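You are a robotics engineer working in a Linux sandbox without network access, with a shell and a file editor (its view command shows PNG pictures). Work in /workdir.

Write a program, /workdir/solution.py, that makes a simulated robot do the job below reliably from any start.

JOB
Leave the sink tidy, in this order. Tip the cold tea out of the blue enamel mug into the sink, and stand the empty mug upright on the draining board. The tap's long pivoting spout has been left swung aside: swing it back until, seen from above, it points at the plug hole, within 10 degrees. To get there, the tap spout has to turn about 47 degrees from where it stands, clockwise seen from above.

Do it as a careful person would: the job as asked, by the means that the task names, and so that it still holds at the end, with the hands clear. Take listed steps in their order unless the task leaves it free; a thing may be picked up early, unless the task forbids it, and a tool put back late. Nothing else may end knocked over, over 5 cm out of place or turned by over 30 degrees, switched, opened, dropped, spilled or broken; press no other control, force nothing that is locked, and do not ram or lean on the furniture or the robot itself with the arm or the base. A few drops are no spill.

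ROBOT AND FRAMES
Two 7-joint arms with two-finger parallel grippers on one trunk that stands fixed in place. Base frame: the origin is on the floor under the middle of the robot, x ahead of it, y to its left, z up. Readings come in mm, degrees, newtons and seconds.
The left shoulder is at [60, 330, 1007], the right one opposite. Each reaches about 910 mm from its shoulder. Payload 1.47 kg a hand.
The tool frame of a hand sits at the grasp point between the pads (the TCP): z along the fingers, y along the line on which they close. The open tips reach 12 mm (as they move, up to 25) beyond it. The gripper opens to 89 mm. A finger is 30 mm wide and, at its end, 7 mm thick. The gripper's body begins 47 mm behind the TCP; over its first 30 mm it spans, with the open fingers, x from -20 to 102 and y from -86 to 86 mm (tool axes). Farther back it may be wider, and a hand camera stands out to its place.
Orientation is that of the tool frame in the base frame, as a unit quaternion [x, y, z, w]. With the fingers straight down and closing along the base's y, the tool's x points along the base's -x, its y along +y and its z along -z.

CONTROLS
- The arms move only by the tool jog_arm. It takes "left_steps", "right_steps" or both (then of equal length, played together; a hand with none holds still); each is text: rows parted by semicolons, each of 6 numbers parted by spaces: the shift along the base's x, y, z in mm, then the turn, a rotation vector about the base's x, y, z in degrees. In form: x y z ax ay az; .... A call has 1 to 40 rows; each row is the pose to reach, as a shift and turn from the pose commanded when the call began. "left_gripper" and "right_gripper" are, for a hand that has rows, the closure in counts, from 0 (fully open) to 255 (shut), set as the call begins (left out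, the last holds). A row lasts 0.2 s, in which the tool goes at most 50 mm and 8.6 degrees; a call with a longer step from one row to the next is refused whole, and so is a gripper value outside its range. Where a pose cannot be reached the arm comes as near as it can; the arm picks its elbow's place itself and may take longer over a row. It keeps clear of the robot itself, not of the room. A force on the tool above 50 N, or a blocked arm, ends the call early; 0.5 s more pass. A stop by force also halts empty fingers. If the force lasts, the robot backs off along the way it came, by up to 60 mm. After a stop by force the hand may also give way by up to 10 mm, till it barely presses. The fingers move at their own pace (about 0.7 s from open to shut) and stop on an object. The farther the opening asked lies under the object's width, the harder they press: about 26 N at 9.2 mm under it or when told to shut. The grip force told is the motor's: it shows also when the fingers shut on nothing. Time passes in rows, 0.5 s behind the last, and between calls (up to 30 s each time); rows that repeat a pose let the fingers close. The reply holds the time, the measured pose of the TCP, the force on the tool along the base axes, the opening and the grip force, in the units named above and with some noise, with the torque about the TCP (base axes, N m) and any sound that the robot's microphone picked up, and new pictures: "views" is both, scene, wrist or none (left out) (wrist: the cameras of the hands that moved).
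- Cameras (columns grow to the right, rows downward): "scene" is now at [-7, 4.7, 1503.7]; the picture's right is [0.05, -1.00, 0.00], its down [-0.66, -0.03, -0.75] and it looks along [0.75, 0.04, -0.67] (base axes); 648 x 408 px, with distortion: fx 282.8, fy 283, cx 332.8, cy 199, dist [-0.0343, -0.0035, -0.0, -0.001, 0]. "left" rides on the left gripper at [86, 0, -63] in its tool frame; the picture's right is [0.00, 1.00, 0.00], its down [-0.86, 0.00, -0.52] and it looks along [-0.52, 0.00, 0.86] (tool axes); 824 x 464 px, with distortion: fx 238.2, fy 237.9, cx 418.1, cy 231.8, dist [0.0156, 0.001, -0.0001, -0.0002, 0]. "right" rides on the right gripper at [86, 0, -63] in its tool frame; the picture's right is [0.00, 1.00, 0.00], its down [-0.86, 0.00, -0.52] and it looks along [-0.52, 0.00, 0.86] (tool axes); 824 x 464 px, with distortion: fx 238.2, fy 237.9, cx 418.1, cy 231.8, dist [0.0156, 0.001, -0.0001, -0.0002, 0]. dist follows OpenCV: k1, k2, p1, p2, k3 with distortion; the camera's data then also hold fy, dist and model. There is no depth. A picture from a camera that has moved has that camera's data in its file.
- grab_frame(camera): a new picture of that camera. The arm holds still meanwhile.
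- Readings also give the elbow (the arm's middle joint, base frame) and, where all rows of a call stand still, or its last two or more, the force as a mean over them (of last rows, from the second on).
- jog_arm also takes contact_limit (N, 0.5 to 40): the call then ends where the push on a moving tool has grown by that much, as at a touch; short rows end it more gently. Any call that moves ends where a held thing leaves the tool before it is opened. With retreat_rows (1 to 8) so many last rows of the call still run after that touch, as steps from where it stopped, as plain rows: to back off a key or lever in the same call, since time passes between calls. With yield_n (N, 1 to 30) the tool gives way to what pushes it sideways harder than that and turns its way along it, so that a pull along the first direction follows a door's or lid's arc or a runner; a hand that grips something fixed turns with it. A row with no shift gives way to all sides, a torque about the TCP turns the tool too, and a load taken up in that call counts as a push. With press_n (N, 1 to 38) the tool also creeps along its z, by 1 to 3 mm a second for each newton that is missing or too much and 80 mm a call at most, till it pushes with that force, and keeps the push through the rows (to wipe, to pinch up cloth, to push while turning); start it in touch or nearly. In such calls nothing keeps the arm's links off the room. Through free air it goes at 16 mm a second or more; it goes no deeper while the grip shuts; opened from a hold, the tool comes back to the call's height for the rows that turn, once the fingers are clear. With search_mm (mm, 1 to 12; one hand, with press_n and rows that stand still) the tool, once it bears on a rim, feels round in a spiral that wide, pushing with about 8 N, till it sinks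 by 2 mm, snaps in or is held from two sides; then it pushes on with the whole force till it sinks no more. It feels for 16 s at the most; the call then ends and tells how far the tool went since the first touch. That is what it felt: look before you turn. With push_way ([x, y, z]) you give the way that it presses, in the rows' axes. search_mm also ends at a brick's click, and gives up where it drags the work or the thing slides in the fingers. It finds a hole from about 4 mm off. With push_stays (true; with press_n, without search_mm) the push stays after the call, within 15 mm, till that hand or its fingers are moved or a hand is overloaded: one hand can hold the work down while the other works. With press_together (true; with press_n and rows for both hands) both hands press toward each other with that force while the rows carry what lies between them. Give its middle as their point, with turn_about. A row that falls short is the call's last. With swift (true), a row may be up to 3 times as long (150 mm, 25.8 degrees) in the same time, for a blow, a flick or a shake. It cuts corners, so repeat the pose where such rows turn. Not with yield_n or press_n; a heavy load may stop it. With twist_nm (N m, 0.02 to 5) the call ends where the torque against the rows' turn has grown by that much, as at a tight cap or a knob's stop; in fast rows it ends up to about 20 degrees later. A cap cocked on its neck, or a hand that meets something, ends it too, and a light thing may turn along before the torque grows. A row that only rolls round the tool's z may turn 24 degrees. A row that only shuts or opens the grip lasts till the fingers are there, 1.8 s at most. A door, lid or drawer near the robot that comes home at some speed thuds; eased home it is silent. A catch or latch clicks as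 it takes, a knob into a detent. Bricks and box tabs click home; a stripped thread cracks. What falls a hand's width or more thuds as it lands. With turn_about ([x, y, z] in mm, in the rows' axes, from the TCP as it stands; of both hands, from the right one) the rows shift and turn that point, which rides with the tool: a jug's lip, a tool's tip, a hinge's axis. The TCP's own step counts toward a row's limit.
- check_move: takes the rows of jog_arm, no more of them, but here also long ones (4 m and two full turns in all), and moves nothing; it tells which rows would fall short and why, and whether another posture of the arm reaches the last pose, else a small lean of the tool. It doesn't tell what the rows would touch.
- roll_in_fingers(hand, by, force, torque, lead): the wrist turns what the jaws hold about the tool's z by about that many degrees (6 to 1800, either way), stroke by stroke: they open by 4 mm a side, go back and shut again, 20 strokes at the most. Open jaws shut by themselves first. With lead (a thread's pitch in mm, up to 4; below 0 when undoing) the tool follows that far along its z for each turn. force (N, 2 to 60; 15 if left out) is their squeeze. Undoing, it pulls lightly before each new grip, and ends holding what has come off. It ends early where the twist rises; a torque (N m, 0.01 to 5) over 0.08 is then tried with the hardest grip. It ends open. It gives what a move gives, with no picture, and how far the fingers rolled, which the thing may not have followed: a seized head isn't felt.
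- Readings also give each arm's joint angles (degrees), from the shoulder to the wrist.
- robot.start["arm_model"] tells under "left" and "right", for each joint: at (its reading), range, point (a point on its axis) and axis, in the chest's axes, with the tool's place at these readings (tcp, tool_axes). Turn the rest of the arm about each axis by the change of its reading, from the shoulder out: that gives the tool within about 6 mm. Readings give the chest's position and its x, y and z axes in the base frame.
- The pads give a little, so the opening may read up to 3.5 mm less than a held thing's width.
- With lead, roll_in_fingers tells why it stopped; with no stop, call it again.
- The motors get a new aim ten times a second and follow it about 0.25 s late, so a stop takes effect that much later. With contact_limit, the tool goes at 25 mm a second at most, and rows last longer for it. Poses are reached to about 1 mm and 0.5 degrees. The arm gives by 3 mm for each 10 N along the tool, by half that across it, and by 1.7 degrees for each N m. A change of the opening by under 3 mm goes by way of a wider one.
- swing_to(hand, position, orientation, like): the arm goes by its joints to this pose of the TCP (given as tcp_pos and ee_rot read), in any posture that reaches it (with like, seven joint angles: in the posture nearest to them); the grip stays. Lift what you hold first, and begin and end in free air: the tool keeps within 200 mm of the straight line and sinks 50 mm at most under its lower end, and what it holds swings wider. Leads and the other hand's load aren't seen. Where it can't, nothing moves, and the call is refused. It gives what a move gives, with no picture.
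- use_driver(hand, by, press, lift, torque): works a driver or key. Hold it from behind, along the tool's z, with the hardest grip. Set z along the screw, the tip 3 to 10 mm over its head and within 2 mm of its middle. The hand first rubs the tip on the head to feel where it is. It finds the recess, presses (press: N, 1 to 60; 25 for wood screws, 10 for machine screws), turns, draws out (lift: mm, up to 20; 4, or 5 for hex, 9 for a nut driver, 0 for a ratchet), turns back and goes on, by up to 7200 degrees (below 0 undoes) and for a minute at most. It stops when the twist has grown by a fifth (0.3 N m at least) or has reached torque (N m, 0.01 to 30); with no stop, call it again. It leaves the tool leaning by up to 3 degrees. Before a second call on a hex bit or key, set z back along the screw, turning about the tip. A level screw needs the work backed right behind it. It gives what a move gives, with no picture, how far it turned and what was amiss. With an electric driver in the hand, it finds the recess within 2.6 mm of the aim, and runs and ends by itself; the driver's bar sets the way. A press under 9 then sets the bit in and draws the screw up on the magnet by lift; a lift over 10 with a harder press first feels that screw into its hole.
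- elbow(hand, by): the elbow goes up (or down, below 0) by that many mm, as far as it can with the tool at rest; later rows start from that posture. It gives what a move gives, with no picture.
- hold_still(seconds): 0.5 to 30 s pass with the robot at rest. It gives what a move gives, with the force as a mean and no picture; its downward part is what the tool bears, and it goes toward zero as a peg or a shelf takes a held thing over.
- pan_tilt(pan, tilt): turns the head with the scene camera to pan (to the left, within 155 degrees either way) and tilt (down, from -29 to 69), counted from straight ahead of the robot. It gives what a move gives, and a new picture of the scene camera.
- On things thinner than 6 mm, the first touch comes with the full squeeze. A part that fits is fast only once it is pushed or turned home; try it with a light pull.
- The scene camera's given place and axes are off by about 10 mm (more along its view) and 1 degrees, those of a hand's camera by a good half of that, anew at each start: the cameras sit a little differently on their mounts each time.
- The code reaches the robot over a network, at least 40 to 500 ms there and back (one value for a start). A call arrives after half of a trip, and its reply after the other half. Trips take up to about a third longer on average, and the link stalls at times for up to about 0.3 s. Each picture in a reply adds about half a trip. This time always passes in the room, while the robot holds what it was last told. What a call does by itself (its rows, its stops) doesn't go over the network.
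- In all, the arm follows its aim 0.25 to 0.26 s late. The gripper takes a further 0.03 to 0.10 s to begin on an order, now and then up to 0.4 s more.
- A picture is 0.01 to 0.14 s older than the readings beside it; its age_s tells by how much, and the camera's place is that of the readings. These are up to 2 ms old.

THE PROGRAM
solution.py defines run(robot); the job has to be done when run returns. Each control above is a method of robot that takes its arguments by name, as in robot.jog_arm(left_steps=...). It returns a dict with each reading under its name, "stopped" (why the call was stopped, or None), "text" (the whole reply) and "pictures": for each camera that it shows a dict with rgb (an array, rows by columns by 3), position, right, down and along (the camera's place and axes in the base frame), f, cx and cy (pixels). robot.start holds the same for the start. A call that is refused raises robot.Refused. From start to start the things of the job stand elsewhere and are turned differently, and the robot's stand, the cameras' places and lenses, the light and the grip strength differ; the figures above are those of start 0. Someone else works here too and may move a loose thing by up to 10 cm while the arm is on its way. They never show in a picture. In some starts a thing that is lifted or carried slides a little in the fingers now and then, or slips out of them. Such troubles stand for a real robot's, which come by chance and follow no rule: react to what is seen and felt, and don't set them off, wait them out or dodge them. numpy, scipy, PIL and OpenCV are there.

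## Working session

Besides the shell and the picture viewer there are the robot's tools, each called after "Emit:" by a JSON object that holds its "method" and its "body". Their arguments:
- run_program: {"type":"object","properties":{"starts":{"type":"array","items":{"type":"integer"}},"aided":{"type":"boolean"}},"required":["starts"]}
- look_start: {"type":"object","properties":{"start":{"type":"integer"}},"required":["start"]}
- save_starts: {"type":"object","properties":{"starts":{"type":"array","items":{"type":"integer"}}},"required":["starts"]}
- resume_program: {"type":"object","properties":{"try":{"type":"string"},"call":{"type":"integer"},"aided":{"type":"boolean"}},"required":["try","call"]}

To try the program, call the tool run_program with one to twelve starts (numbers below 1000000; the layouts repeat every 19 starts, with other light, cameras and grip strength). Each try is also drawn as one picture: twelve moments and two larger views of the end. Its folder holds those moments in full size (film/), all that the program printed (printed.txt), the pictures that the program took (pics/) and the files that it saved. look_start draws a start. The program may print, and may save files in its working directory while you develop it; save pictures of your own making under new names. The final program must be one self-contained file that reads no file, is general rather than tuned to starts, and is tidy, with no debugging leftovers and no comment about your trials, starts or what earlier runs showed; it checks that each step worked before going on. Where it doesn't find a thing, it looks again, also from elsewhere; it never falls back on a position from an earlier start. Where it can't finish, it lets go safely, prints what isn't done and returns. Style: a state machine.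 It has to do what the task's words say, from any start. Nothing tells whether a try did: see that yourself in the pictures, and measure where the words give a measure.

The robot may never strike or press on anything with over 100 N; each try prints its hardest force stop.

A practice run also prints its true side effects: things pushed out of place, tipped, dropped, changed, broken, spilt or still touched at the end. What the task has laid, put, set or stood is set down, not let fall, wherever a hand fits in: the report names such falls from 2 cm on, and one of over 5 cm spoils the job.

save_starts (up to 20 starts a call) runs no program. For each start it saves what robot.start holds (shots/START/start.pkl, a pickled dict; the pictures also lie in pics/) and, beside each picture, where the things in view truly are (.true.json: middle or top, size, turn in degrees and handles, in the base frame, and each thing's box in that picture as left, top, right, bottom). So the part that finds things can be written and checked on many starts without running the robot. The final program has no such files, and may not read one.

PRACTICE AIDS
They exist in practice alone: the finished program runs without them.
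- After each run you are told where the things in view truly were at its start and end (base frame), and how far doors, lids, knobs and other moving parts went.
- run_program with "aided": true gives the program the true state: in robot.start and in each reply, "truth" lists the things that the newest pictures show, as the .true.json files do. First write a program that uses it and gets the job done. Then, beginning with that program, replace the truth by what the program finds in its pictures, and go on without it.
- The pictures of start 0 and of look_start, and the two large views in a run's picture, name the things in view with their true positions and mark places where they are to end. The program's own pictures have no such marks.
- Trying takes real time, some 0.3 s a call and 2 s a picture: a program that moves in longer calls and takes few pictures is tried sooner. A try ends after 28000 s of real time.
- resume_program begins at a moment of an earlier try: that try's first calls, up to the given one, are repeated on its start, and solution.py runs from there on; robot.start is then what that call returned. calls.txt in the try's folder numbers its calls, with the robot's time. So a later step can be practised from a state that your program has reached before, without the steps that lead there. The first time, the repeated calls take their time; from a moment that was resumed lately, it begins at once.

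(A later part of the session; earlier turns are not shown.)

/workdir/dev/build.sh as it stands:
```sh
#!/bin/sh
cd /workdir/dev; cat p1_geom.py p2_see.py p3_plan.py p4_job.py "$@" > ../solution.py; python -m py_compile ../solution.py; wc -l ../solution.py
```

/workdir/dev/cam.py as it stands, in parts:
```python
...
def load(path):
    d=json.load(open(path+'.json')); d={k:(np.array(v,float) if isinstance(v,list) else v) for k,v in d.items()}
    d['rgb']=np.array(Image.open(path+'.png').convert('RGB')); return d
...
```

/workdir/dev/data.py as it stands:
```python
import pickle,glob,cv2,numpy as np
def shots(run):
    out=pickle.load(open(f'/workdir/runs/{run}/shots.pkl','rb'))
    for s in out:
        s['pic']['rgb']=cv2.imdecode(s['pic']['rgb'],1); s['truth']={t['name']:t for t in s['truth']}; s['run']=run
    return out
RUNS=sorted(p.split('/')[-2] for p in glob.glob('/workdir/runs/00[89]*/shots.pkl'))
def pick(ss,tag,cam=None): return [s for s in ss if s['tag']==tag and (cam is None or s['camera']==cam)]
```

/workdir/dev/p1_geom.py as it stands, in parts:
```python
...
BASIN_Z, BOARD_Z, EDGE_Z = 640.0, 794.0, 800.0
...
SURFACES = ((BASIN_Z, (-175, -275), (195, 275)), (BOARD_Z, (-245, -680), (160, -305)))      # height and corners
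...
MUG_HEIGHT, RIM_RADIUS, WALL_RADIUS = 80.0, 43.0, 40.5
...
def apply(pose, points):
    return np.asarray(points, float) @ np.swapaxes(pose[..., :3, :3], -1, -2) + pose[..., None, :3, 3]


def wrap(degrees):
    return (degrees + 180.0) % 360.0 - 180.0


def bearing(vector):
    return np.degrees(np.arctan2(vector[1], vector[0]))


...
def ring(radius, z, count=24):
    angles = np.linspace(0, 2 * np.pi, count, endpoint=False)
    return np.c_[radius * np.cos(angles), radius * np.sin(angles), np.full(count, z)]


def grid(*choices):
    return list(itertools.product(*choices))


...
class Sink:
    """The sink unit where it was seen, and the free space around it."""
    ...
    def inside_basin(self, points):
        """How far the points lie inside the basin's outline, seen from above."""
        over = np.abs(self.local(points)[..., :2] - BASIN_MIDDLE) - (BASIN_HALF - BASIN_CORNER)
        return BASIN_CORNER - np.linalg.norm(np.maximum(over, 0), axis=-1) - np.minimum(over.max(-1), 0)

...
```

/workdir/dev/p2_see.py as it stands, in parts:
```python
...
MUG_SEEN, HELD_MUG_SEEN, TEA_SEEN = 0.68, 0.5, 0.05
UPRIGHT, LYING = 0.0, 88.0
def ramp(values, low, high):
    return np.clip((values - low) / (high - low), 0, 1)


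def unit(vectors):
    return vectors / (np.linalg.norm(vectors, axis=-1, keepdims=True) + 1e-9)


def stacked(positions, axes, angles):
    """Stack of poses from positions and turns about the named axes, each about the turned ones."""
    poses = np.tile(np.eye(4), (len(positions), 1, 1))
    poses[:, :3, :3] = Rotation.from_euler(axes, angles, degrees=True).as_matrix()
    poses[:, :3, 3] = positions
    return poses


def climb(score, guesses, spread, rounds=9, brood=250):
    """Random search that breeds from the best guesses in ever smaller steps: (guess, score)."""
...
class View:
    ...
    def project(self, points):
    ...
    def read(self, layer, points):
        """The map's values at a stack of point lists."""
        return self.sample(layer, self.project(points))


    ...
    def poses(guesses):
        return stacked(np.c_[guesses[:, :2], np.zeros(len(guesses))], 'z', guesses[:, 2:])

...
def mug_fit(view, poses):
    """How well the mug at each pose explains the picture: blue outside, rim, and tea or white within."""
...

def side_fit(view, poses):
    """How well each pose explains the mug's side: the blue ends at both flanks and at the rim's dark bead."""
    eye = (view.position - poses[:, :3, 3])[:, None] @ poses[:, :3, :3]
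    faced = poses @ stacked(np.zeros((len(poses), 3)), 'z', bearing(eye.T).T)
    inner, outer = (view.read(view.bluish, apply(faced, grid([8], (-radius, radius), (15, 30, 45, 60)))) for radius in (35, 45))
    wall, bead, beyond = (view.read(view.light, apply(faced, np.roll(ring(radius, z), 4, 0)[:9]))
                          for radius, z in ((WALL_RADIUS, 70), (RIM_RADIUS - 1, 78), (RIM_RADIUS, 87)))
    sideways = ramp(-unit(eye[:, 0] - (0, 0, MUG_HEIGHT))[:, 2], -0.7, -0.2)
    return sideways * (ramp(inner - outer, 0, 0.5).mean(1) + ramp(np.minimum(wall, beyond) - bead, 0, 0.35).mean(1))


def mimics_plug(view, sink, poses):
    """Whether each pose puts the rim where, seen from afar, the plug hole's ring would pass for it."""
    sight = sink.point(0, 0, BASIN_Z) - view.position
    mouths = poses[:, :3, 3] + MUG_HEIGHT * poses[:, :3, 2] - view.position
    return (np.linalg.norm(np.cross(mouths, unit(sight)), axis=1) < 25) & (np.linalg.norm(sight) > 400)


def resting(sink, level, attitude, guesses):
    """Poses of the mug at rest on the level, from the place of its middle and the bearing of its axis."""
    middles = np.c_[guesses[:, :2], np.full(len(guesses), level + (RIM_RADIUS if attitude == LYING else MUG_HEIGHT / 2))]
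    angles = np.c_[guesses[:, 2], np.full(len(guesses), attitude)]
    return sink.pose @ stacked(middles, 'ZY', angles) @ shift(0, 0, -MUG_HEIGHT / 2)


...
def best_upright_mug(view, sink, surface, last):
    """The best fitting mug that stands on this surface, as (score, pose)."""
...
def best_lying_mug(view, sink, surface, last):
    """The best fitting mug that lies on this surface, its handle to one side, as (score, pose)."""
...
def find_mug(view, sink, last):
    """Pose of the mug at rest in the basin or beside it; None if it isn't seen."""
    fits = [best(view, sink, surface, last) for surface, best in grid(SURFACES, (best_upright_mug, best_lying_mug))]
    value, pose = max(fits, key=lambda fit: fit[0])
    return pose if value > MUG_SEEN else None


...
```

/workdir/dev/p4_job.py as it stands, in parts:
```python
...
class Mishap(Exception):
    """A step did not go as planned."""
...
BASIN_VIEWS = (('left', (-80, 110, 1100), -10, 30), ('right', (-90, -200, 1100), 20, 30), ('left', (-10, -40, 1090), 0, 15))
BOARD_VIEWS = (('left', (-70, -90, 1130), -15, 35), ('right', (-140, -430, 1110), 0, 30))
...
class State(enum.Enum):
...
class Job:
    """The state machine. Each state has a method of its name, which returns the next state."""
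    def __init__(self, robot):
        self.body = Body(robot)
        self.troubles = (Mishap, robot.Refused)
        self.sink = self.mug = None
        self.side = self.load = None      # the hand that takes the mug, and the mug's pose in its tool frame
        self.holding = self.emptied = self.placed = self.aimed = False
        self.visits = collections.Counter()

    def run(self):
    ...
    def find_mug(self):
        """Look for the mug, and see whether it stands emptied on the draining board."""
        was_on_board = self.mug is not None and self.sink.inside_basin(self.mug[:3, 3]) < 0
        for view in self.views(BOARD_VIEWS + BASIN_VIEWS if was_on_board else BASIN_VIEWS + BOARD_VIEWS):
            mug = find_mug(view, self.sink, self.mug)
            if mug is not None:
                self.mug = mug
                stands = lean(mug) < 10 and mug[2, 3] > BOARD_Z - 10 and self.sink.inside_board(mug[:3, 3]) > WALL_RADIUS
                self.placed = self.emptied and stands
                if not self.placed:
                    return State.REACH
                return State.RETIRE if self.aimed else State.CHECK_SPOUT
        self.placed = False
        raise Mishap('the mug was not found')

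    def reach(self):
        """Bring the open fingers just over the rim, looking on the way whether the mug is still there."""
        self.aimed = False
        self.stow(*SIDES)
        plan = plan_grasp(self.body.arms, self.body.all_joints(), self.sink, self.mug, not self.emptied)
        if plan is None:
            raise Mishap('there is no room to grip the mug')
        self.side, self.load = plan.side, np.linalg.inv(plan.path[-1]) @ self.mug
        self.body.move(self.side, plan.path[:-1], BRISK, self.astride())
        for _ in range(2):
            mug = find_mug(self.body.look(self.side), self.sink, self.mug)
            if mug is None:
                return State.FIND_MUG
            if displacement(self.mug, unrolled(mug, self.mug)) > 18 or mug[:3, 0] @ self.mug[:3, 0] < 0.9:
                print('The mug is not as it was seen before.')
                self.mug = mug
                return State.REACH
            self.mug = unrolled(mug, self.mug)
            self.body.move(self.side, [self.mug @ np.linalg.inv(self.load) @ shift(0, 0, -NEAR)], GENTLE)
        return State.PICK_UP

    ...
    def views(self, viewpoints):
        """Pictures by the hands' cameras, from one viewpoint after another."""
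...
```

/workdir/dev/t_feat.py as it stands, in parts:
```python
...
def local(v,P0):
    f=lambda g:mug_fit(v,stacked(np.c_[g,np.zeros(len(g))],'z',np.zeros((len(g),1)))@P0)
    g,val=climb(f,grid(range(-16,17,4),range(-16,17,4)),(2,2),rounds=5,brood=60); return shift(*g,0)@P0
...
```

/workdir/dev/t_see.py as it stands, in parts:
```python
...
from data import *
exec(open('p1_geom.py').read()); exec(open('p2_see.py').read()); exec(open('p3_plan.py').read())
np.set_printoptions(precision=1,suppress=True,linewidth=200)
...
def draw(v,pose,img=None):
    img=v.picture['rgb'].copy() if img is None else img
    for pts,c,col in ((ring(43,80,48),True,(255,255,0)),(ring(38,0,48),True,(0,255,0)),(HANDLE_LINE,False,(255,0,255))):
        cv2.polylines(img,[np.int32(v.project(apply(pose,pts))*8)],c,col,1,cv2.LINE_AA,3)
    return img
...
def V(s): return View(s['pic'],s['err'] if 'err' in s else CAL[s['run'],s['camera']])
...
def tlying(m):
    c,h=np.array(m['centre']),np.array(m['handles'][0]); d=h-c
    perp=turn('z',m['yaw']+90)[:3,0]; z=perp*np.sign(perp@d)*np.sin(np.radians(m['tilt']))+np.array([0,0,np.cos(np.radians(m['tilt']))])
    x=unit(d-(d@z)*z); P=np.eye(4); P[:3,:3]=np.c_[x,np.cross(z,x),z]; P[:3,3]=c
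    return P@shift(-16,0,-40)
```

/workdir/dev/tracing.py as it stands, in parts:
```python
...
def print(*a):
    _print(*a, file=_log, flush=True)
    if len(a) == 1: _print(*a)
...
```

```bash
cd /workdir/dev; export OMP_NUM_THREADS=1; cat > mk_lying.py <<'E'
from t_see import *
import glob
out=[];seen=set()
for p in sorted(glob.glob('../runs/0*/shots.pkl')):
    r=p.split('/')[-2]
    if r<'014': continue
    for i,s in enumerate(shots(r)):
        m=s['truth'].get('enamel mug')
        if not m or not 60<m['tilt']<120 or s['sink'] is None or s['tag'] not in('find_mug','reach'): continue
        key=(r[:3] if r[:3] in('021','022') else '',r[3:],s['camera'],*np.round(s['tool'][:3,3]/40),*np.round(np.array(m['centre'])/20))
        if key in seen: continue
        seen.add(key); s['id']=f'{r}:{i}'; s['P']=tlying(m); out.append(s)
pickle.dump(out,open('lying.pkl','wb')); print(len(out))
E
python mk_lying.py
cat > t_ly5.py <<'E'
from t_see import *
if os.environ.get('ALT'): exec(open(os.environ['ALT']).read())
D=pickle.load(open('lying.pkl','rb'))
def one(s):
    v=V(s); S=Sink(s['sink']); P=s['P']; surf=SURFACES[int(P[2,3]>760)]
    val,Q=best_lying_mug(v,S,surf,None); up=best_upright_mug(v,S,surf,None)[0]
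    d=apply(Q,[[0,0,40]])[0]-apply(P,[[0,0,40]])[0]; ax=P[:3,2]
    return (s['id'],s['tag'],np.linalg.norm(v.position-P[:3,3]),val,up,d@ax,np.cross(ax,d)[2],wrap(bearing(Q[:3,2])-bearing(ax)),np.degrees(np.arccos(np.clip(Q[:3,0]@P[:3,0],-1,1))),S.local(apply(P,[[0,0,40]])[0]),P[2,0])
import multiprocessing as mp
with mp.get_context('fork').Pool(2) as p: R=p.map(one,D)
for r in R:
    if len(sys.argv)>1 or abs(r[5])>10 or abs(r[6])>8 or abs(r[7])>10 or r[8]>45 or r[3]<max(r[4],MUG_SEEN): print('%s %s dist %.0f val %.2f up %.2f | along %.0f across %.0f axis %.0f handle %.0f'%r[:9],r[9].round(),'hz %.1f'%r[10])
A=np.abs([r[5:9] for r in R]); print(len(R),'median',np.median(A,0),'p90',np.percentile(A,90,0))
E
python t_ly5.py all
```

```text
39
014_start0:12 find_mug dist 530 val 1.02 up 0.41 | along -4 across -2 axis 6 handle 5 [-67. 230. 683.] hz -0.5
014_start0:14 find_mug dist 529 val 1.02 up 0.42 | along -4 across -0 axis 2 handle 2 [-67. 230. 683.] hz -0.5
014_start3:12 find_mug dist 540 val 1.15 up 0.34 | along -2 across 1 axis 1 handle 1 [154.  78. 683.] hz -0.5
014_start3:13 find_mug dist 540 val 1.15 up 0.31 | along -2 across 1 axis -0 handle 46 [154.  78. 683.] hz -0.5
016_start0:6 reach dist 310 val 1.05 up 0.36 | along -5 across 3 axis -3 handle 2 [-68. 230. 683.] hz -0.5
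016_start0:7 reach dist 178 val 0.95 up 0.57 | along -2 across 2 axis -0 handle 31 [-68. 230. 683.] hz -0.5
016_start0:8 reach dist 135 val 0.84 up 0.67 | along -3 across 2 axis 1 handle 129 [-68. 230. 683.] hz -0.5
016_start0:15 find_mug dist 528 val 1.04 up 0.41 | along -4 across -2 axis 5 handle 4 [-68. 230. 683.] hz -0.5
017_start3:6 reach dist 350 val 1.21 up 0.23 | along -1 across 2 axis -1 handle 6 [153.  75. 683.] hz -0.5
017_start3:7 reach dist 189 val 1.07 up 0.34 | along -2 across -1 axis -4 handle 7 [153.  75. 683.] hz -0.5
017_start3:8 reach dist 157 val 1.05 up 0.71 | along 1 across 0 axis -3 handle 3 [153.  75. 683.] hz -0.5
018_start0:9 find_mug dist 548 val 0.98 up 0.41 | along -1 across 5 axis 3 handle 3 [ 89.  -1. 682.] hz -0.5
018_start0:10 reach dist 399 val 1.15 up 0.56 | along 4 across 0 axis 1 handle 1 [ 89.  -1. 682.] hz -0.5
018_start0:11 reach dist 260 val 0.93 up 0.45 | along 7 across 2 axis 0 handle 0 [ 89.  -1. 682.] hz -0.5
018_start0:12 reach dist 220 val 0.83 up 0.36 | along 3 across 3 axis -1 handle 1 [ 89.  -1. 682.] hz -0.5
019_start3:9 find_mug dist 548 val 0.99 up 0.31 | along -3 across -2 axis -2 handle 2 [ 71. -61. 682.] hz -0.5
019_start3:10 reach dist 356 val 1.02 up 0.64 | along 0 across -1 axis -0 handle 0 [ 71. -61. 682.] hz -0.5
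019_start3:11 reach dist 252 val 0.93 up 0.54 | along 6 across -1 axis 0 handle 0 [ 71. -61. 682.] hz -0.5
019_start3:12 reach dist 217 val 0.77 up 0.08 | along 7 across -8 axis 17 handle 15 [ 71. -61. 682.] hz -0.5
020_start10:12 find_mug dist 524 val 1.16 up 0.42 | along 6 across -2 axis -2 handle 10 [-123.  204.  683.] hz 0.1
020_start10:13 reach dist 312 val 1.15 up 0.45 | along -3 across -0 axis -4 handle 4 [-123.  204.  683.] hz 0.1
020_start10:14 reach dist 175 val 0.99 up 0.66 | along -4 across -0 axis -3 handle 3 [-123.  204.  683.] hz 0.1
020_start10:15 reach dist 132 val 0.91 up 0.79 | along -5 across 5 axis -8 handle 9 [-123.  204.  683.] hz 0.1
020_start10:24 find_mug dist 536 val 1.34 up 0.59 | along -4 across -3 axis 0 handle 9 [ 71.  90. 682.] hz -0.1
020_start10:25 reach dist 360 val 1.40 up 0.32 | along -0 across -3 axis 1 handle 9 [ 71.  90. 682.] hz -0.1
020_start10:26 reach dist 213 val 1.44 up 0.65 | along -1 across 1 axis 1 handle 9 [ 71.  90. 682.] hz -0.1
020_start10:27 reach dist 178 val 1.12 up 0.64 | along -1 across -0 axis 0 handle 9 [ 71.  90. 682.] hz -0.1
020_start10:29 find_mug dist 538 val 1.33 up 0.55 | along -4 across -3 axis -0 handle 9 [ 71.  90. 682.] hz -0.1
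020_start10:31 reach dist 220 val 1.44 up 0.61 | along -1 across 2 axis -0 handle 9 [ 71.  90. 682.] hz -0.1
020_start11:12 find_mug dist 539 val 1.15 up 0.45 | along -1 across -1 axis 0 handle 1 [-24. -89. 683.] hz -0.5
020_start11:13 reach dist 287 val 0.62 up 0.51 | along -8 across -3 axis -178 handle 17 [-24. -89. 683.] hz -0.5
020_start11:22 find_mug dist 539 val 1.14 up 0.46 | along 1 across -2 axis 1 handle 1 [-24. -89. 683.] hz -0.5
021_start10:5 find_mug dist 523 val 1.16 up 0.40 | along 5 across -2 axis -1 handle 10 [-123.  203.  683.] hz 0.1
021_start10:6 find_mug dist 522 val 1.17 up 0.41 | along 6 across -2 axis -2 handle 15 [-123.  203.  683.] hz 0.1
021_start10:7 reach dist 172 val 0.95 up 0.64 | along -4 across -1 axis -2 handle 2 [-123.  203.  683.] hz 0.1
021_start10:8 reach dist 132 val 0.91 up 0.77 | along -5 across 6 axis -8 handle 9 [-123.  203.  683.] hz 0.1
022_start10:5 find_mug dist 524 val 1.15 up 0.39 | along 11 across -1 axis -91 handle 94 [-124.  202.  683.] hz 0.1
022_start10:6 reach dist 213 val 0.73 up 0.60 | along 13 across 28 axis -1 handle 1 [-124.  202.  683.] hz 0.1
022_start10:11 find_mug dist 522 val 1.15 up 0.39 | along 11 across -1 axis -91 handle 94 [-124.  202.  683.] hz 0.1
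39 median [4.  1.9 1.4 6. ] p90 [ 7.4  5.   9.5 33.9]
```

```bash
cd /workdir/dev; export OMP_NUM_THREADS=1; cat > t_ly6.py <<'E'
from t_see import *
D={s['id']:s for s in pickle.load(open('lying.pkl','rb'))}
ims=[]
for k in sys.argv[1:]:
    s=D[k]; v=V(s); S=Sink(s['sink']); P=s['P']
    val,Q=best_lying_mug(v,S,SURFACES[0],None)
    def score(g):
        p=resting(S,BASIN_Z,LYING,g); return mug_fit(v,p)+.3*side_fit(v,p)
    c=S.local(apply(P,[[0,0,40]])[0]); g,tv=climb(score,[np.r_[c[:2],bearing(P[:3,2])-S.yaw]]*12,(1.5,1.5,2))
    T=resting(S,BASIN_Z,LYING,g[None])[0]
    print(k,'best %.2f (fit %.2f side %.2f)'%(val,mug_fit(v,Q[None])[0],side_fit(v,Q[None])[0]),'near truth %.2f (fit %.2f side %.2f)'%(tv,mug_fit(v,T[None])[0],side_fit(v,T[None])[0]),g-np.r_[c[:2],bearing(P[:3,2])-S.yaw])
    ctr=apply(P,[[0,0,40]])[0]; c=v.project(ctr).astype(int); h=int(np.clip(238*110/np.linalg.norm(v.position-ctr),50,200)); x0,y0=np.clip(c[0]-h,0,824-2*h),np.clip(c[1]-h,0,464-2*h)
    g3=lambda a: np.uint8(np.dstack([a]*3)*255)
    ims.append(np.hstack([cv2.resize(i[y0:y0+2*h,x0:x0+2*h],(250,250),interpolation=cv2.INTER_CUBIC) for i in (v.picture['rgb'],draw(v,Q),draw(v,P),g3(v.blue),g3(v.bluish))]))
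cv2.imwrite('/tmp/ly.png',np.vstack(ims)[...,::-1])
E
python t_ly6.py 022_start10:5 022_start10:6 020_start11:13 019_start3:12
```

```text
022_start10:5 best 1.15 (fit 0.58 side 1.83) near truth 1.10 (fit 0.58 side 1.73) [1.1 5.4 3. ]
022_start10:6 best 0.73 (fit 0.10 side 1.02) near truth 0.58 (fit 0.20 side 1.27) [-9.5  0.4  0.6]
020_start11:13 best 0.62 (fit 0.30 side 0.95) near truth 0.54 (fit 0.35 side 0.62) [-3.3 -0.6  0.9]
019_start3:12 best 0.77 (fit 0.76 side 0.00) near truth 0.83 (fit 0.83 side 0.00) [-0.6 -5.  -5.2]
```

View /tmp/ly.png

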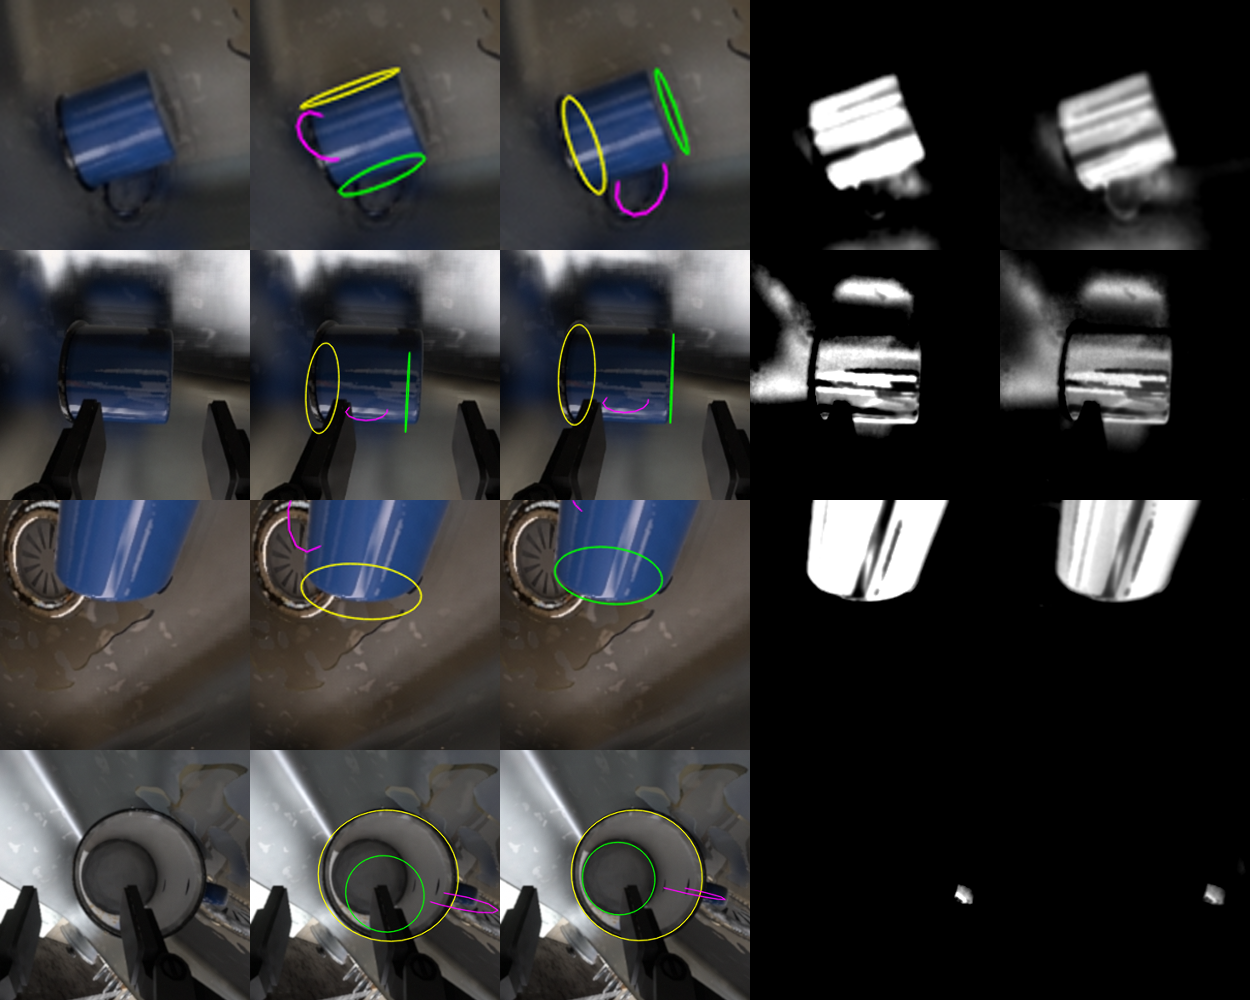

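```bash
cd /workdir/dev; export OMP_NUM_THREADS=1; python - <<'E'
s=open('p2_see.py').read()
old=s[s.index("def side_fit"):s.index("def mimics_plug")]
new='''def side_fit(view, poses):
    """How well each pose explains the mug's side: its flanks, the rim's dark bead, and highlights that run lengthwise."""
    eye = (view.position - poses[:, :3, 3])[:, None] @ poses[:, :3, :3]
    faced = poses @ stacked(np.zeros((len(poses), 3)), 'z', bearing(eye.T).T)
    inner, outer = (view.read(view.bluish, apply(faced, grid([8], (-radius, radius), (15, 30, 45, 60)))) for radius in (35, 45))
    wall, bead, beyond = (view.read(view.light, apply(faced, arc(radius, z)))
                          for radius, z in ((WALL_RADIUS, 70), (RIM_RADIUS - 1, 78), (RIM_RADIUS, 87)))
    light = np.stack([view.read(view.light, apply(faced, arc(WALL_RADIUS, z)[1:-1])) for z in range(15, 66, 10)], 1)
    along, across = (np.abs(np.diff(light, axis=axis)).mean((1, 2)) for axis in (1, 2))
    flanks, rim = ramp(inner - outer, 0, 0.5).mean(1), ramp(np.minimum(wall, beyond) - bead, 0, 0.35).mean(1)
    sideways = ramp(-unit(eye[:, 0] - (0, 0, MUG_HEIGHT))[:, 2], -0.7, -0.2)
    return sideways * (flanks + rim + ramp(flanks, 0.1, 0.5) * (across - along) / (across + along + 0.05))


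'''
s=s.replace(old,new); open('p2_see.py','w').write(s)
s=open('p1_geom.py').read()
s=s.replace('''def grid(*choices):''','''def arc(radius, z):
    """The third of a ring that lies toward x."""
    return np.roll(ring(radius, z), 4, 0)[:9]


def grid(*choices):''')
open('p1_geom.py','w').write(s)
E
grep -n "\barc\b" p*.py | grep -v old; python t_ly5.py; cat t_reg2.py
```

```text
p1_geom.py:133:def arc(radius, z):
p2_see.py:185:    wall, bead, beyond = (view.read(view.light, apply(faced, arc(radius, z)))
p2_see.py:187:    light = np.stack([view.read(view.light, apply(faced, arc(WALL_RADIUS, z)[1:-1])) for z in range(15, 66, 10)], 1)
p3_plan.py:224:        arc = [raised(hand_pose(sink.spout_point(direction, radius), direction + 180, tilt), 6) for direction in directions]
p3_plan.py:225:        paths.append([raised(arc[0], 80)] + arc + [raised(arc[-1], 70)])
p4_job.py:266:        side, (above, astride, *arc, _) = plan.side, plan.path
p4_job.py:270:            self.body.move(side, arc, GENTLE, touch=15)
016_start0:7 reach dist 178 val 1.14 up 0.57 | along -5 across 2 axis 2 handle 124 [-68. 230. 683.] hz -0.5
016_start0:8 reach dist 135 val 0.96 up 0.67 | along -3 across 2 axis 1 handle 129 [-68. 230. 683.] hz -0.5
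019_start3:12 reach dist 217 val 0.77 up 0.08 | along 7 across -8 axis 17 handle 15 [ 71. -61. 682.] hz -0.5
020_start11:13 reach dist 287 val 0.69 up 0.51 | along -9 across -9 axis -81 handle 84 [-24. -89. 683.] hz -0.5
022_start10:6 reach dist 213 val 0.79 up 0.60 | along 12 across 23 axis -8 handle 21 [-124.  202.  683.] hz 0.1
39 median [4.  2.1 1.1 3.3] p90 [ 6.7  5.6  7.5 16.7]
import pickle,numpy as np
o=pickle.load(open('/tmp/reg0.pkl','rb'))+pickle.load(open('/tmp/reg1.pkl','rb'))
U=np.array([x[3] for x in o]); L=np.array([x[4] for x in o]); print(len(o))
q=[0,.01,.1,.5,.9,.99,1]
print('upright best',np.quantile(U.max(1),q).round(2)); print('upright other',np.quantile(U.min(1),q).round(2))
same=L[np.arange(len(o)),U.argmax(1)]; other=L[np.arange(len(o)),U.argmin(1)]
print('lying same surface',np.quantile(same,q).round(2),'other',np.quantile(other,q).round(2))
gap=U.max(1)-L.max(1); print('gap',np.quantile(gap,q).round(2))
for k in np.argsort(gap)[:8]: print(o[k][:3],np.round(U[k],2),np.round(L[k],2))
print('--- upright pictures only')
k=[i for i,x in enumerate(o) if x[0][:3] in('012','013','015') or x[1]>13]
print('upright',np.quantile(U.max(1)[k],q).round(2),'lying',np.quantile(L.max(1)[k],q).round(2),'gap',np.quantile(gap[k],q).round(2))
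for i in sorted(k,key=lambda i:gap[i])[:4]+sorted(k,key=lambda i:U[i].max())[:4]: print(o[i][:3],np.round(U[i],2),np.round(L[i],2))
```

```bash
cd /workdir/dev; export OMP_NUM_THREADS=1; sed -i 's/^def arc(radius, z):/def front_arc(radius, z):/' p1_geom.py; sed -i 's/apply(faced, arc(/apply(faced, front_arc(/' p2_see.py; python - <<'E'
s=open('p4_job.py').read()
old=s[s.index("        was_on_board = self.mug"):s.index("            mug = find_mug(view, self.sink, self.mug)\n            if mug is not None:")]
new='''        was_on_board = self.mug is not None and self.sink.inside_basin(self.mug[:3, 3]) < 0
        first, then = (BOARD_VIEWS, BASIN_VIEWS) if was_on_board else (BASIN_VIEWS, BOARD_VIEWS)
        skip = self.misses % len(first)
        for view in self.views(first[skip:] + first[:skip] + then):
'''
s=s.replace(old,new)
s=s.replace('''        self.visits = collections.Counter()
''','''        self.misses = 0                   # failed reaches; each has the mug sought from another viewpoint
        self.visits = collections.Counter()
''')
open('p4_job.py','w').write(s)
E
cat t_reg.py; (python t_reg.py 0 & python t_reg.py 1; wait); python t_reg2.py
```

```text
from t_see import *
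runs=sorted(p.split('/')[-2] for pat in sys.argv[2:] for p in glob.glob(f'/workdir/runs/{pat}*/shots.pkl'))[int(sys.argv[1])::2]
out=[]
for r in runs:
    for i,s in enumerate(shots(r)):
        if s['tag'] not in('find_mug','reach'): continue
        v=V(s); S=Sink(s['sink'])
        up=[best_upright_mug(v,S,f,s['mug'])[0] for f in SURFACES]; ly=[best_lying_mug(v,S,f,s['mug'])[0] for f in SURFACES]
        out.append((r,i,s['tag'],up,ly))
pickle.dump(out,open(f'/tmp/reg{sys.argv[1]}.pkl','wb'))
0Traceback (most recent call last):
  File "/workdir/dev/t_reg2.py", line 5, in <module>
    print('upright best',np.quantile(U.max(1),q).round(2)); print('upright other',np.quantile(U.min(1),q).round(2))
                                     ~~~~~^^^
    return umr_maximum(a, axis, None, out, keepdims, initial, where)
numpy.exceptions.AxisError: axis 1 is out of bounds for array of dimension 1
```

```bash
cd /workdir/dev; export OMP_NUM_THREADS=1; python - <<'E'
s=open('p4_job.py').read()
s=s.replace('''        self.misses = 0                   # failed reaches; each has the mug sought from another viewpoint
''','')
s=s.replace("skip = self.misses % len(first)","skip = self.visits[State.RECOVER] % len(first)")
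s=s.replace('''"""Look for the mug, and see whether it stands emptied on the draining board."""''','''"""Look for the mug, from another viewpoint after each mishap, and see whether it stands emptied on the board."""''')
s=s.replace('''            if mug is None:
                return State.FIND_MUG
''','''            if mug is None:
                raise Mishap('the mug was lost from sight')
''')
s=s.replace('''"""Bring the open fingers just over the rim, looking on the way whether the mug is still there."""''','''"""Bring the open fingers just over the mug, and check twice from there that it hasn't moved."""''')
open('p4_job.py','w').write(s)
E
(python t_reg.py 0 015 024 & python t_reg.py 1 015 024; wait); python t_reg2.py
```

```text
143
upright best [0.21 0.47 1.05 1.27 1.4  1.48 1.53]
upright other [-0.23 -0.23 -0.22  0.07  0.39  0.44  0.46]
lying same surface [-0.02  0.02  0.15  0.47  0.7   0.92  1.29] other [-0.11 -0.11 -0.09  0.    0.12  0.26  0.28]
gap [-0.71 -0.63  0.62  0.79  1.07  1.23  1.24]
('024_start138', 12, 'find_mug') [0.39 0.58] [-0.05  1.29]
('024_start138', 14, 'reach') [0.19 0.21] [0.28 0.9 ]
('024_start138', 13, 'reach') [0.2  0.39] [0.27 0.93]
('024_start135', 16, 'find_mug') [0.4  1.21] [-0.09  0.73]
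('024_start135', 13, 'find_mug') [0.4  1.23] [-0.11  0.72]
('024_start141', 5, 'find_mug') [1.05 0.05] [0.49 0.03]
('024_start138', 18, 'find_mug') [1.04 0.18] [0.48 0.07]
('015_start125', 17, 'find_mug') [0.33 1.26] [-0.11  0.7 ]
--- upright pictures only
upright [0.21 0.91 1.07 1.28 1.41 1.45 1.51] lying [0.1  0.12 0.16 0.49 0.7  0.79 0.9 ] gap [-0.7   0.37  0.6   0.77  1.07  1.24  1.24]
('024_start138', 14, 'reach') [0.19 0.21] [0.28 0.9 ]
('024_start135', 16, 'find_mug') [0.4  1.21] [-0.09  0.73]
('024_start138', 18, 'find_mug') [1.04 0.18] [0.48 0.07]
('015_start125', 17, 'find_mug') [0.33 1.26] [-0.11  0.7 ]
('024_start138', 14, 'reach') [0.19 0.21] [0.28 0.9 ]
('015_start125', 5, 'find_mug') [0.98 0.05] [0.26 0.03]
('015_start124', 5, 'find_mug') [1.02 0.07] [0.31 0.05]
('015_start118', 8, 'reach') [ 1.02 -0.22] [0.28 0.  ]
```

```bash
cd /workdir/dev; ./build.sh tracing.py resume.py
```

```text
1250 ../solution.py
```

Emit:
{"method": "resume_program", "body": {"try": "020_start10", "call": 38, "aided": true}}

```text
start 10: the program ran to its end; ended at 293 s after 79 calls; force stops 0; side effects: none; picture: runs/026_start10/film.png
truly, at the start (base frame, mm): enamel mug middle [539.0, 13.0, 680.0], turned -165.0 degrees; steel sink middle [697.0, 25.0, 762.0], turned -90.0 degrees; draining board top [625.0, -305.0, 794.0], turned -90.0 degrees; tap spout middle [795.0, 42.0, 961.0], turned to 40.0 degrees (shut 0.0, open 40.0)
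truly, at the end (base frame, mm): enamel mug middle [630.0, -296.0, 834.0], turned 9.0 degrees; steel sink middle [697.0, 25.0, 762.0], turned -90.0 degrees; draining board top [625.0, -305.0, 794.0], turned -90.0 degrees; tap spout middle [795.0, 42.0, 961.0], turned to 40.0 degrees (shut 0.0, open 40.0); tap lever middle [878.0, -11.0, 928.0], turned to -0.0 degrees (shut 0.0, open 80.0)
truly, parts that move: tap spout turns from 0 (shut) to 40 (open) degrees: 40 at the start, 40 to 40 on the way, 40 at the end; tap lever turns from 0 (shut) to 80 (open) degrees: -0 at the start, -0 to -0 on the way, -0 at the end; stickered sink door turns from 0 (shut) to 88 (open) degrees: 0 at the start, 0 to 0 on the way, 0 at the end; sink drawer slides from 0 (shut) to 330 (open) mm: 0 at the start, 0 to 0 on the way, 0 at the end; centre sink door turns from 0 (shut) to 100 (open) degrees: 0 at the start, 0 to 0 on the way, 0 at the end; hand gel pump slides from 0 (shut) to 12 (open) mm: -0 at the start, -0 to -0 on the way, -0 at the end; foam soap pump slides from 0 (shut) to 14 (open) mm: -0 at the start, -0 to -0 on the way, -0 at the end
The mug is not as it was seen before.
The mug needs a new grip.
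```

Emit:
{"method": "resume_program", "body": {"try": "020_start11", "call": 38, "aided": true}}

```text
start 11: the program ran to its end; ended at 186 s after 55 calls; force stops 0; side effects: none; picture: runs/027_start11/film.png
truly, at the start (base frame, mm): enamel mug middle [763.0, 194.0, 680.0], turned 72.0 degrees; steel sink middle [647.0, 75.0, 762.0], turned -90.0 degrees; draining board top [575.0, -255.0, 794.0], turned -90.0 degrees; tap spout middle [745.0, 92.0, 961.0], turned to 40.0 degrees (shut 0.0, open 40.0)
truly, at the end (base frame, mm): enamel mug middle [582.0, -242.0, 834.0], turned -83.0 degrees; steel sink middle [647.0, 75.0, 762.0], turned -90.0 degrees; draining board top [575.0, -255.0, 794.0], turned -90.0 degrees; tap spout middle [745.0, 92.0, 961.0], turned to 40.0 degrees (shut 0.0, open 40.0); tap lever middle [828.0, 39.0, 928.0], turned to -0.0 degrees (shut 0.0, open 80.0)
truly, parts that move: tap spout turns from 0 (shut) to 40 (open) degrees: 40 at the start, 40 to 40 on the way, 40 at the end; tap lever turns from 0 (shut) to 80 (open) degrees: -0 at the start, -0 to -0 on the way, -0 at the end; sink drawer slides from 0 (shut) to 330 (open) mm: 0 at the start, 0 to 0 on the way, 0 at the end; centre sink door turns from 0 (shut) to 100 (open) degrees: 0 at the start, 0 to 0 on the way, 0 at the end; hand gel pump slides from 0 (shut) to 12 (open) mm: -0 at the start, -0 to -0 on the way, -0 at the end; foam soap pump slides from 0 (shut) to 14 (open) mm: -0 at the start, -0 to -0 on the way, -0 at the end
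The mug needs a new grip.
```

Emit:
{"method": "resume_program", "body": {"try": "014_start0", "call": 38, "aided": true}}

```text
start 0: the program ran to its end; ended at 255 s after 70 calls; force stops 0; side effects: none; picture: runs/028_start0/film.png
truly, at the start (base frame, mm): enamel mug middle [737.0, 24.0, 680.0], turned -168.0 degrees; steel sink middle [647.0, 25.0, 762.0], turned -90.0 degrees; draining board top [575.0, -305.0, 794.0], turned -90.0 degrees; tap spout middle [745.0, 42.0, 961.0], turned to 40.0 degrees (shut 0.0, open 40.0)
truly, at the end (base frame, mm): enamel mug middle [539.0, -250.0, 834.0], turned -96.0 degrees; steel sink middle [647.0, 25.0, 762.0], turned -90.0 degrees; draining board top [575.0, -305.0, 794.0], turned -90.0 degrees; tap spout middle [745.0, 42.0, 961.0], turned to 40.0 degrees (shut 0.0, open 40.0); tap lever middle [828.0, -11.0, 928.0], turned to -0.0 degrees (shut 0.0, open 80.0)
truly, parts that move: tap spout turns from 0 (shut) to 40 (open) degrees: 40 at the start, 40 to 40 on the way, 40 at the end; tap lever turns from 0 (shut) to 80 (open) degrees: -0 at the start, -0 to -0 on the way, -0 at the end; stickered sink door turns from 0 (shut) to 88 (open) degrees: 0 at the start, 0 to 0 on the way, 0 at the end; sink drawer slides from 0 (shut) to 330 (open) mm: 0 at the start, 0 to 0 on the way, 0 at the end; hand gel pump slides from 0 (shut) to 12 (open) mm: -0 at the start, -0 to -0 on the way, -0 at the end; foam soap pump slides from 0 (shut) to 14 (open) mm: -0 at the start, -0 to -0 on the way, -0 at the end
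The mug needs a new grip.
STAND_IN_BASIN: stopped in row 9 (left hand): the held thing left the tool; the commanded pose is now the measured one
STAND_ON_BOARD: the left arm fell short
```

Emit:
{"method": "resume_program", "body": {"try": "014_start3", "call": 38, "aided": true}}

```text
start 3: the program ran to its end; ended at 275 s after 74 calls; force stops 0; side effects: none; picture: runs/029_start3/film.png
truly, at the start (base frame, mm): enamel mug middle [553.0, 11.0, 680.0], turned 69.0 degrees; steel sink middle [597.0, 25.0, 762.0], turned -90.0 degrees; draining board top [525.0, -305.0, 794.0], turned -90.0 degrees; tap spout middle [695.0, 42.0, 961.0], turned to 40.0 degrees (shut 0.0, open 40.0)
truly, at the end (base frame, mm): enamel mug middle [478.0, -317.0, 834.0], turned -124.0 degrees; steel sink middle [597.0, 25.0, 762.0], turned -90.0 degrees; draining board top [525.0, -305.0, 794.0], turned -90.0 degrees; tap spout middle [695.0, 42.0, 961.0], turned to 40.0 degrees (shut 0.0, open 40.0); tap lever middle [778.0, -11.0, 928.0], turned to -0.0 degrees (shut 0.0, open 80.0)
truly, parts that move: tap spout turns from 0 (shut) to 40 (open) degrees: 40 at the start, 40 to 40 on the way, 40 at the end; tap lever turns from 0 (shut) to 80 (open) degrees: -0 at the start, -0 to -0 on the way, -0 at the end; stickered sink door turns from 0 (shut) to 88 (open) degrees: 0 at the start, 0 to 0 on the way, 0 at the end; sink drawer slides from 0 (shut) to 330 (open) mm: 0 at the start, 0 to 0 on the way, 0 at the end; centre sink door turns from 0 (shut) to 100 (open) degrees: 0 at the start, 0 to 0 on the way, 0 at the end; hand gel pump slides from 0 (shut) to 12 (open) mm: -0 at the start, -0 to -0 on the way, -0 at the end; foam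 soap pump slides from 0 (shut) to 14 (open) mm: -0 at the start, -0 to -0 on the way, -0 at the end
The mug needs a new grip.
```

```bash
cd /workdir/runs; sed -n '12,200p' 028_start0/trace.txt | cut -c1-175; echo; sed -n '12,48p' 026_start10/trace.txt | cut -c1-175
```

```text
  96.5 == FIND_MUG
       truth [539.0, 423.0, 675.0] -173.0 88
       find_mug #5 [542.1 419.1 675. ] local [-59.8 185.7 681.6] handle -172 lean 88 axis 99 [0.41, 1.21, 0.1, 0.05] cpu 1.6
 100.1 == REACH
       plan_grasp #5 left margin 20 slant 100 facing -81  cpu 0.9
       truth [539.0, 423.0, 675.0] -173.0 88
       find_mug #6 [538.6 417.  675. ] local [-63.  183.8 681.6] handle -172 lean 88 axis 100 [0.44, 1.05, -0.23, 0.0] cpu 1.6
       truth [539.0, 423.0, 675.0] -173.0 88
       find_mug #7 [537.1 419.5 681.6] local [-61.7 187.4 681.6] handle -169 lean 88 axis 101 [0.45, 1.01, -0.23, -0.01] cpu 1.7
 116.8 == PICK_UP
       touch False [554.3 415.1 686.9] left [0.2 0.5 0.8] [0.2, -0.2, 0.4]
 124.7 == CHECK_HOLD
 124.7 == TURN_ROUND
       touch True [698.2 290.7 687. ] left [ -0.1   0.4 -23.3] [0.0, 0.4, 0.2]
 138.7 == FIND_MUG
       truth [699.0, 274.0, 674.0] -49.0 88
       find_mug #8 [705.7 271.  675. ] local [104.2 112.3 681.6] handle -49 lean 88 axis -138 [0.43, 1.09, 0.1, 0.06] cpu 1.7
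 147.9 == REACH
       plan_grasp #8 left margin 26 slant 50 facing -139  cpu 1.0
       truth [699.0, 274.0, 674.0] -49.0 88
       find_mug #9 [698.5 272.2 675. ] local [ 96.4 113.8 681.6] handle -48 lean 88 axis -137 [0.34, 0.91, -0.22, 0.0] cpu 1.7
       truth [699.0, 274.0, 674.0] -49.0 88
       find_mug #10 [694.7 273.  675. ] local [ 90.  115.9 681.6] handle -44 lean 88 axis -133 [0.38, 0.9, -0.24, -0.02] cpu 1.8
 167.4 == PICK_UP
       touch False [641.9 281.7 701.8] left [-0.3  0.2  0.4] [0.9, -0.2, -0.5]
       truth [699.0, 274.0, 674.0] -49.0 88
       find_held_mug #11 [698.9 272.4 676.5] lean 99 depth 7 slant 63 moved 18 w 47.3 [0.84, 0.57] cpu 0.6
 175.9 == CHECK_HOLD
       truth [688.0, 287.0, 680.0] -44.0 71
       find_held_mug #12 [693.4 285.7 678.2] lean 71 depth -4 slant 29 moved 44 w 10.6 [0.78, 0.7] cpu 0.6
       shows_tea #12 False 0.00  cpu 0.0
The mug needs a new grip.
 175.9 == STAND_IN_BASIN
STAND_IN_BASIN: stopped in row 9 (left hand): the held thing left the tool; the commanded pose is now the measured one
 180.1 == RECOVER
 187.8 == FIND_MUG
       truth [615.0, 326.0, 680.0] -38.0 0
       find_mug #13 [613.7 331.5 680. ] local [-21.2 145.2 640. ] handle -37 lean 0 axis 0 [0.96, 0.28, 0.21, 0.22] cpu 1.8
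 192.0 == REACH
       plan_grasp #13 left margin 36 slant 20 facing 8  cpu 1.9
       truth [615.0, 326.0, 680.0] -38.0 0
       find_mug #14 [616.8 326.2 680. ] local [-17.8 140.1 640. ] handle -38 lean 0 axis 0 [0.97, 0.39, -0.23, 0.0] cpu 1.8
       truth [615.0, 326.0, 680.0] -38.0 0
       find_mug #15 [617.5 327.2 680. ] local [-17.2 141.1 640. ] handle -37 lean 0 axis 0 [0.9, 0.57, -0.23, 0.0] cpu 1.7
 210.2 == PICK_UP
       touch False [600.  372.2 700.2] left [-0.5  0.3 -0.2] [-0.2, 0.1, -0.7]
       truth [615.0, 326.0, 680.0] -38.0 0
       find_held_mug #16 [619.5 327.6 680.3] lean 3 depth 18 slant 18 moved 5 w 47.3 [0.73, 0.25] cpu 0.6
 218.7 == CHECK_HOLD
       truth [620.0, 329.0, 704.0] -34.0 0
       find_held_mug #17 [623.1 329.6 704.1] lean 2 depth 19 slant 18 moved 8 w 9.6 [0.8, 0.59] cpu 0.6
       shows_tea #17 False 0.00  cpu 0.0
 218.7 == STAND_ON_BOARD
       truth [539.0, -255.0, 911.0] -99.0 11
       find_held_mug #18 [ 542.5 -257.9  911.3] lean 12 depth 18 slant 6 moved 15 w 7.7 [0.87, 0.51] cpu 0.6
       touch True [ 566.7 -211.2  858.8] left [  0.6   0.5 -25.5] [-0.3, 0.0, -1.3]
STAND_ON_BOARD: the left arm fell short
 242.3 == RECOVER
 250.6 == FIND_MUG
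       truth [539.0, -250.0, 834.0] -96.0 0
       find_mug #19 [ 540.6 -252.6  834. ] local [ -80.4 -432.4  794. ] handle -98 lean 0 axis 0 [0.43, -0.05, 1.09, 0.75] cpu 1.8

 101.4 == FIND_MUG
       truth [533.0, 406.0, 684.0] -170.0 88
       find_mug #5 [534.6 412.8 684.4] local [-115.   170.6  681.6] handle -171 lean 88 axis 99 [0.37, 1.31, 0.14, 0.06] cpu 1.7
 105.2 == REACH
       plan_grasp #5 left margin 20 slant 90 facing -80  cpu 1.8
       truth [533.0, 406.0, 684.0] -170.0 88
       find_mug #6 [532.8 403.1 684.4] local [-118.   160.1  681.6] handle -173 lean 88 axis 97 [0.42, 1.19, -0.23, 0.0] cpu 1.5
       truth [533.0, 406.0, 684.0] -170.0 88
       find_mug #7 [532.3 400.3 684.4] local [-117.3  158.   681.6] handle -171 lean 88 axis 99 [0.52, 1.02, -0.23, -0.0] cpu 1.8
 124.0 == PICK_UP
       touch False [549.9 403.3 695.3] left [ 0.3 -0.5 -0.5] [-0.3, -0.4, 1.2]
 132.2 == CHECK_HOLD
 132.2 == TURN_ROUND
       touch True [742.9 294.1 700.6] left [ -0.3  -0.3 -32.5] [0.6, -0.1, -0.6]
 145.2 == FIND_MUG
       truth [749.0, 256.0, 675.0] -72.0 88
       find_mug #8 [752.9 257.  687.1] local [115.6  81.3 681.6] handle -72 lean 88 axis -162 [0.34, 1.38, 0.06, 0.14] cpu 1.7
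 154.9 == REACH
       plan_grasp #8 left margin 29 slant 50 facing -164  cpu 0.9
       truth [749.0, 256.0, 675.0] -72.0 88
       find_mug #9 [746.1 255.6 675. ] local [108.6  79.8 681.6] handle -71 lean 88 axis -160 [0.29, 0.92, -0.23, -0.02] cpu 1.7
The mug is not as it was seen before.
 168.4 == REACH
       plan_grasp #9 left margin 29 slant 40 facing -162  cpu 0.9
       truth [749.0, 256.0, 675.0] -72.0 88
       find_mug #10 [742.4 253.2 675. ] local [105.5  76.6 681.6] handle -73 lean 88 axis -161 [0.28, 0.9, -0.24, -0.02] cpu 1.5
       truth [749.0, 256.0, 675.0] -72.0 88
       find_mug #11 [745.  256.1 675. ] local [106.7  81.2 681.6] handle -70 lean 88 axis -158 [0.33, 0.84, -0.25, -0.03] cpu 1.5
 195.1 == PICK_UP
       touch False [708.6 284.2 708.7] left [-0.5 -0.6  0.7] [0.0, -0.5, 0.2]
       truth [749.0, 256.0, 675.0] -72.0 88
       find_held_mug #12 [747.8 258.  668.8] lean 83 depth 8 slant 37 moved 12 w 47.0 [0.84, 0.43] cpu 0.6
 204.2 == CHECK_HOLD
       truth [751.0, 268.0, 692.0] -61.0 81
       find_held_mug #13 [752.2 267.4 688.1] lean 80 depth 4 slant 30 moved 26 w 10.9 [0.82, 0.67] cpu 0.6
       shows_tea #13 False 0.00  cpu 0.0
The mug needs a new grip.
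```

```bash
cd /workdir/dev; cat > altview.py <<'E'


# ---- development only: look from every viewpoint
def _all_views(self):
    for name, points in (('basin', BASIN_VIEWS), ('board', BOARD_VIEWS)):
        for k, point in enumerate(points):
            print('   view', name, k, point[0])
            for view in self.views([point]): find_mug(view, self.sink, None)
_fm = Job.find_mug
def _find_mug(self):
    global _state
    _state = 'find_mug'; _all_views(self); return _fm(self)
Job.find_mug = _find_mug
Job.check_spout = lambda self: State.END
E
./build.sh tracing.py altview.py
```

```text
1252 ../solution.py
```

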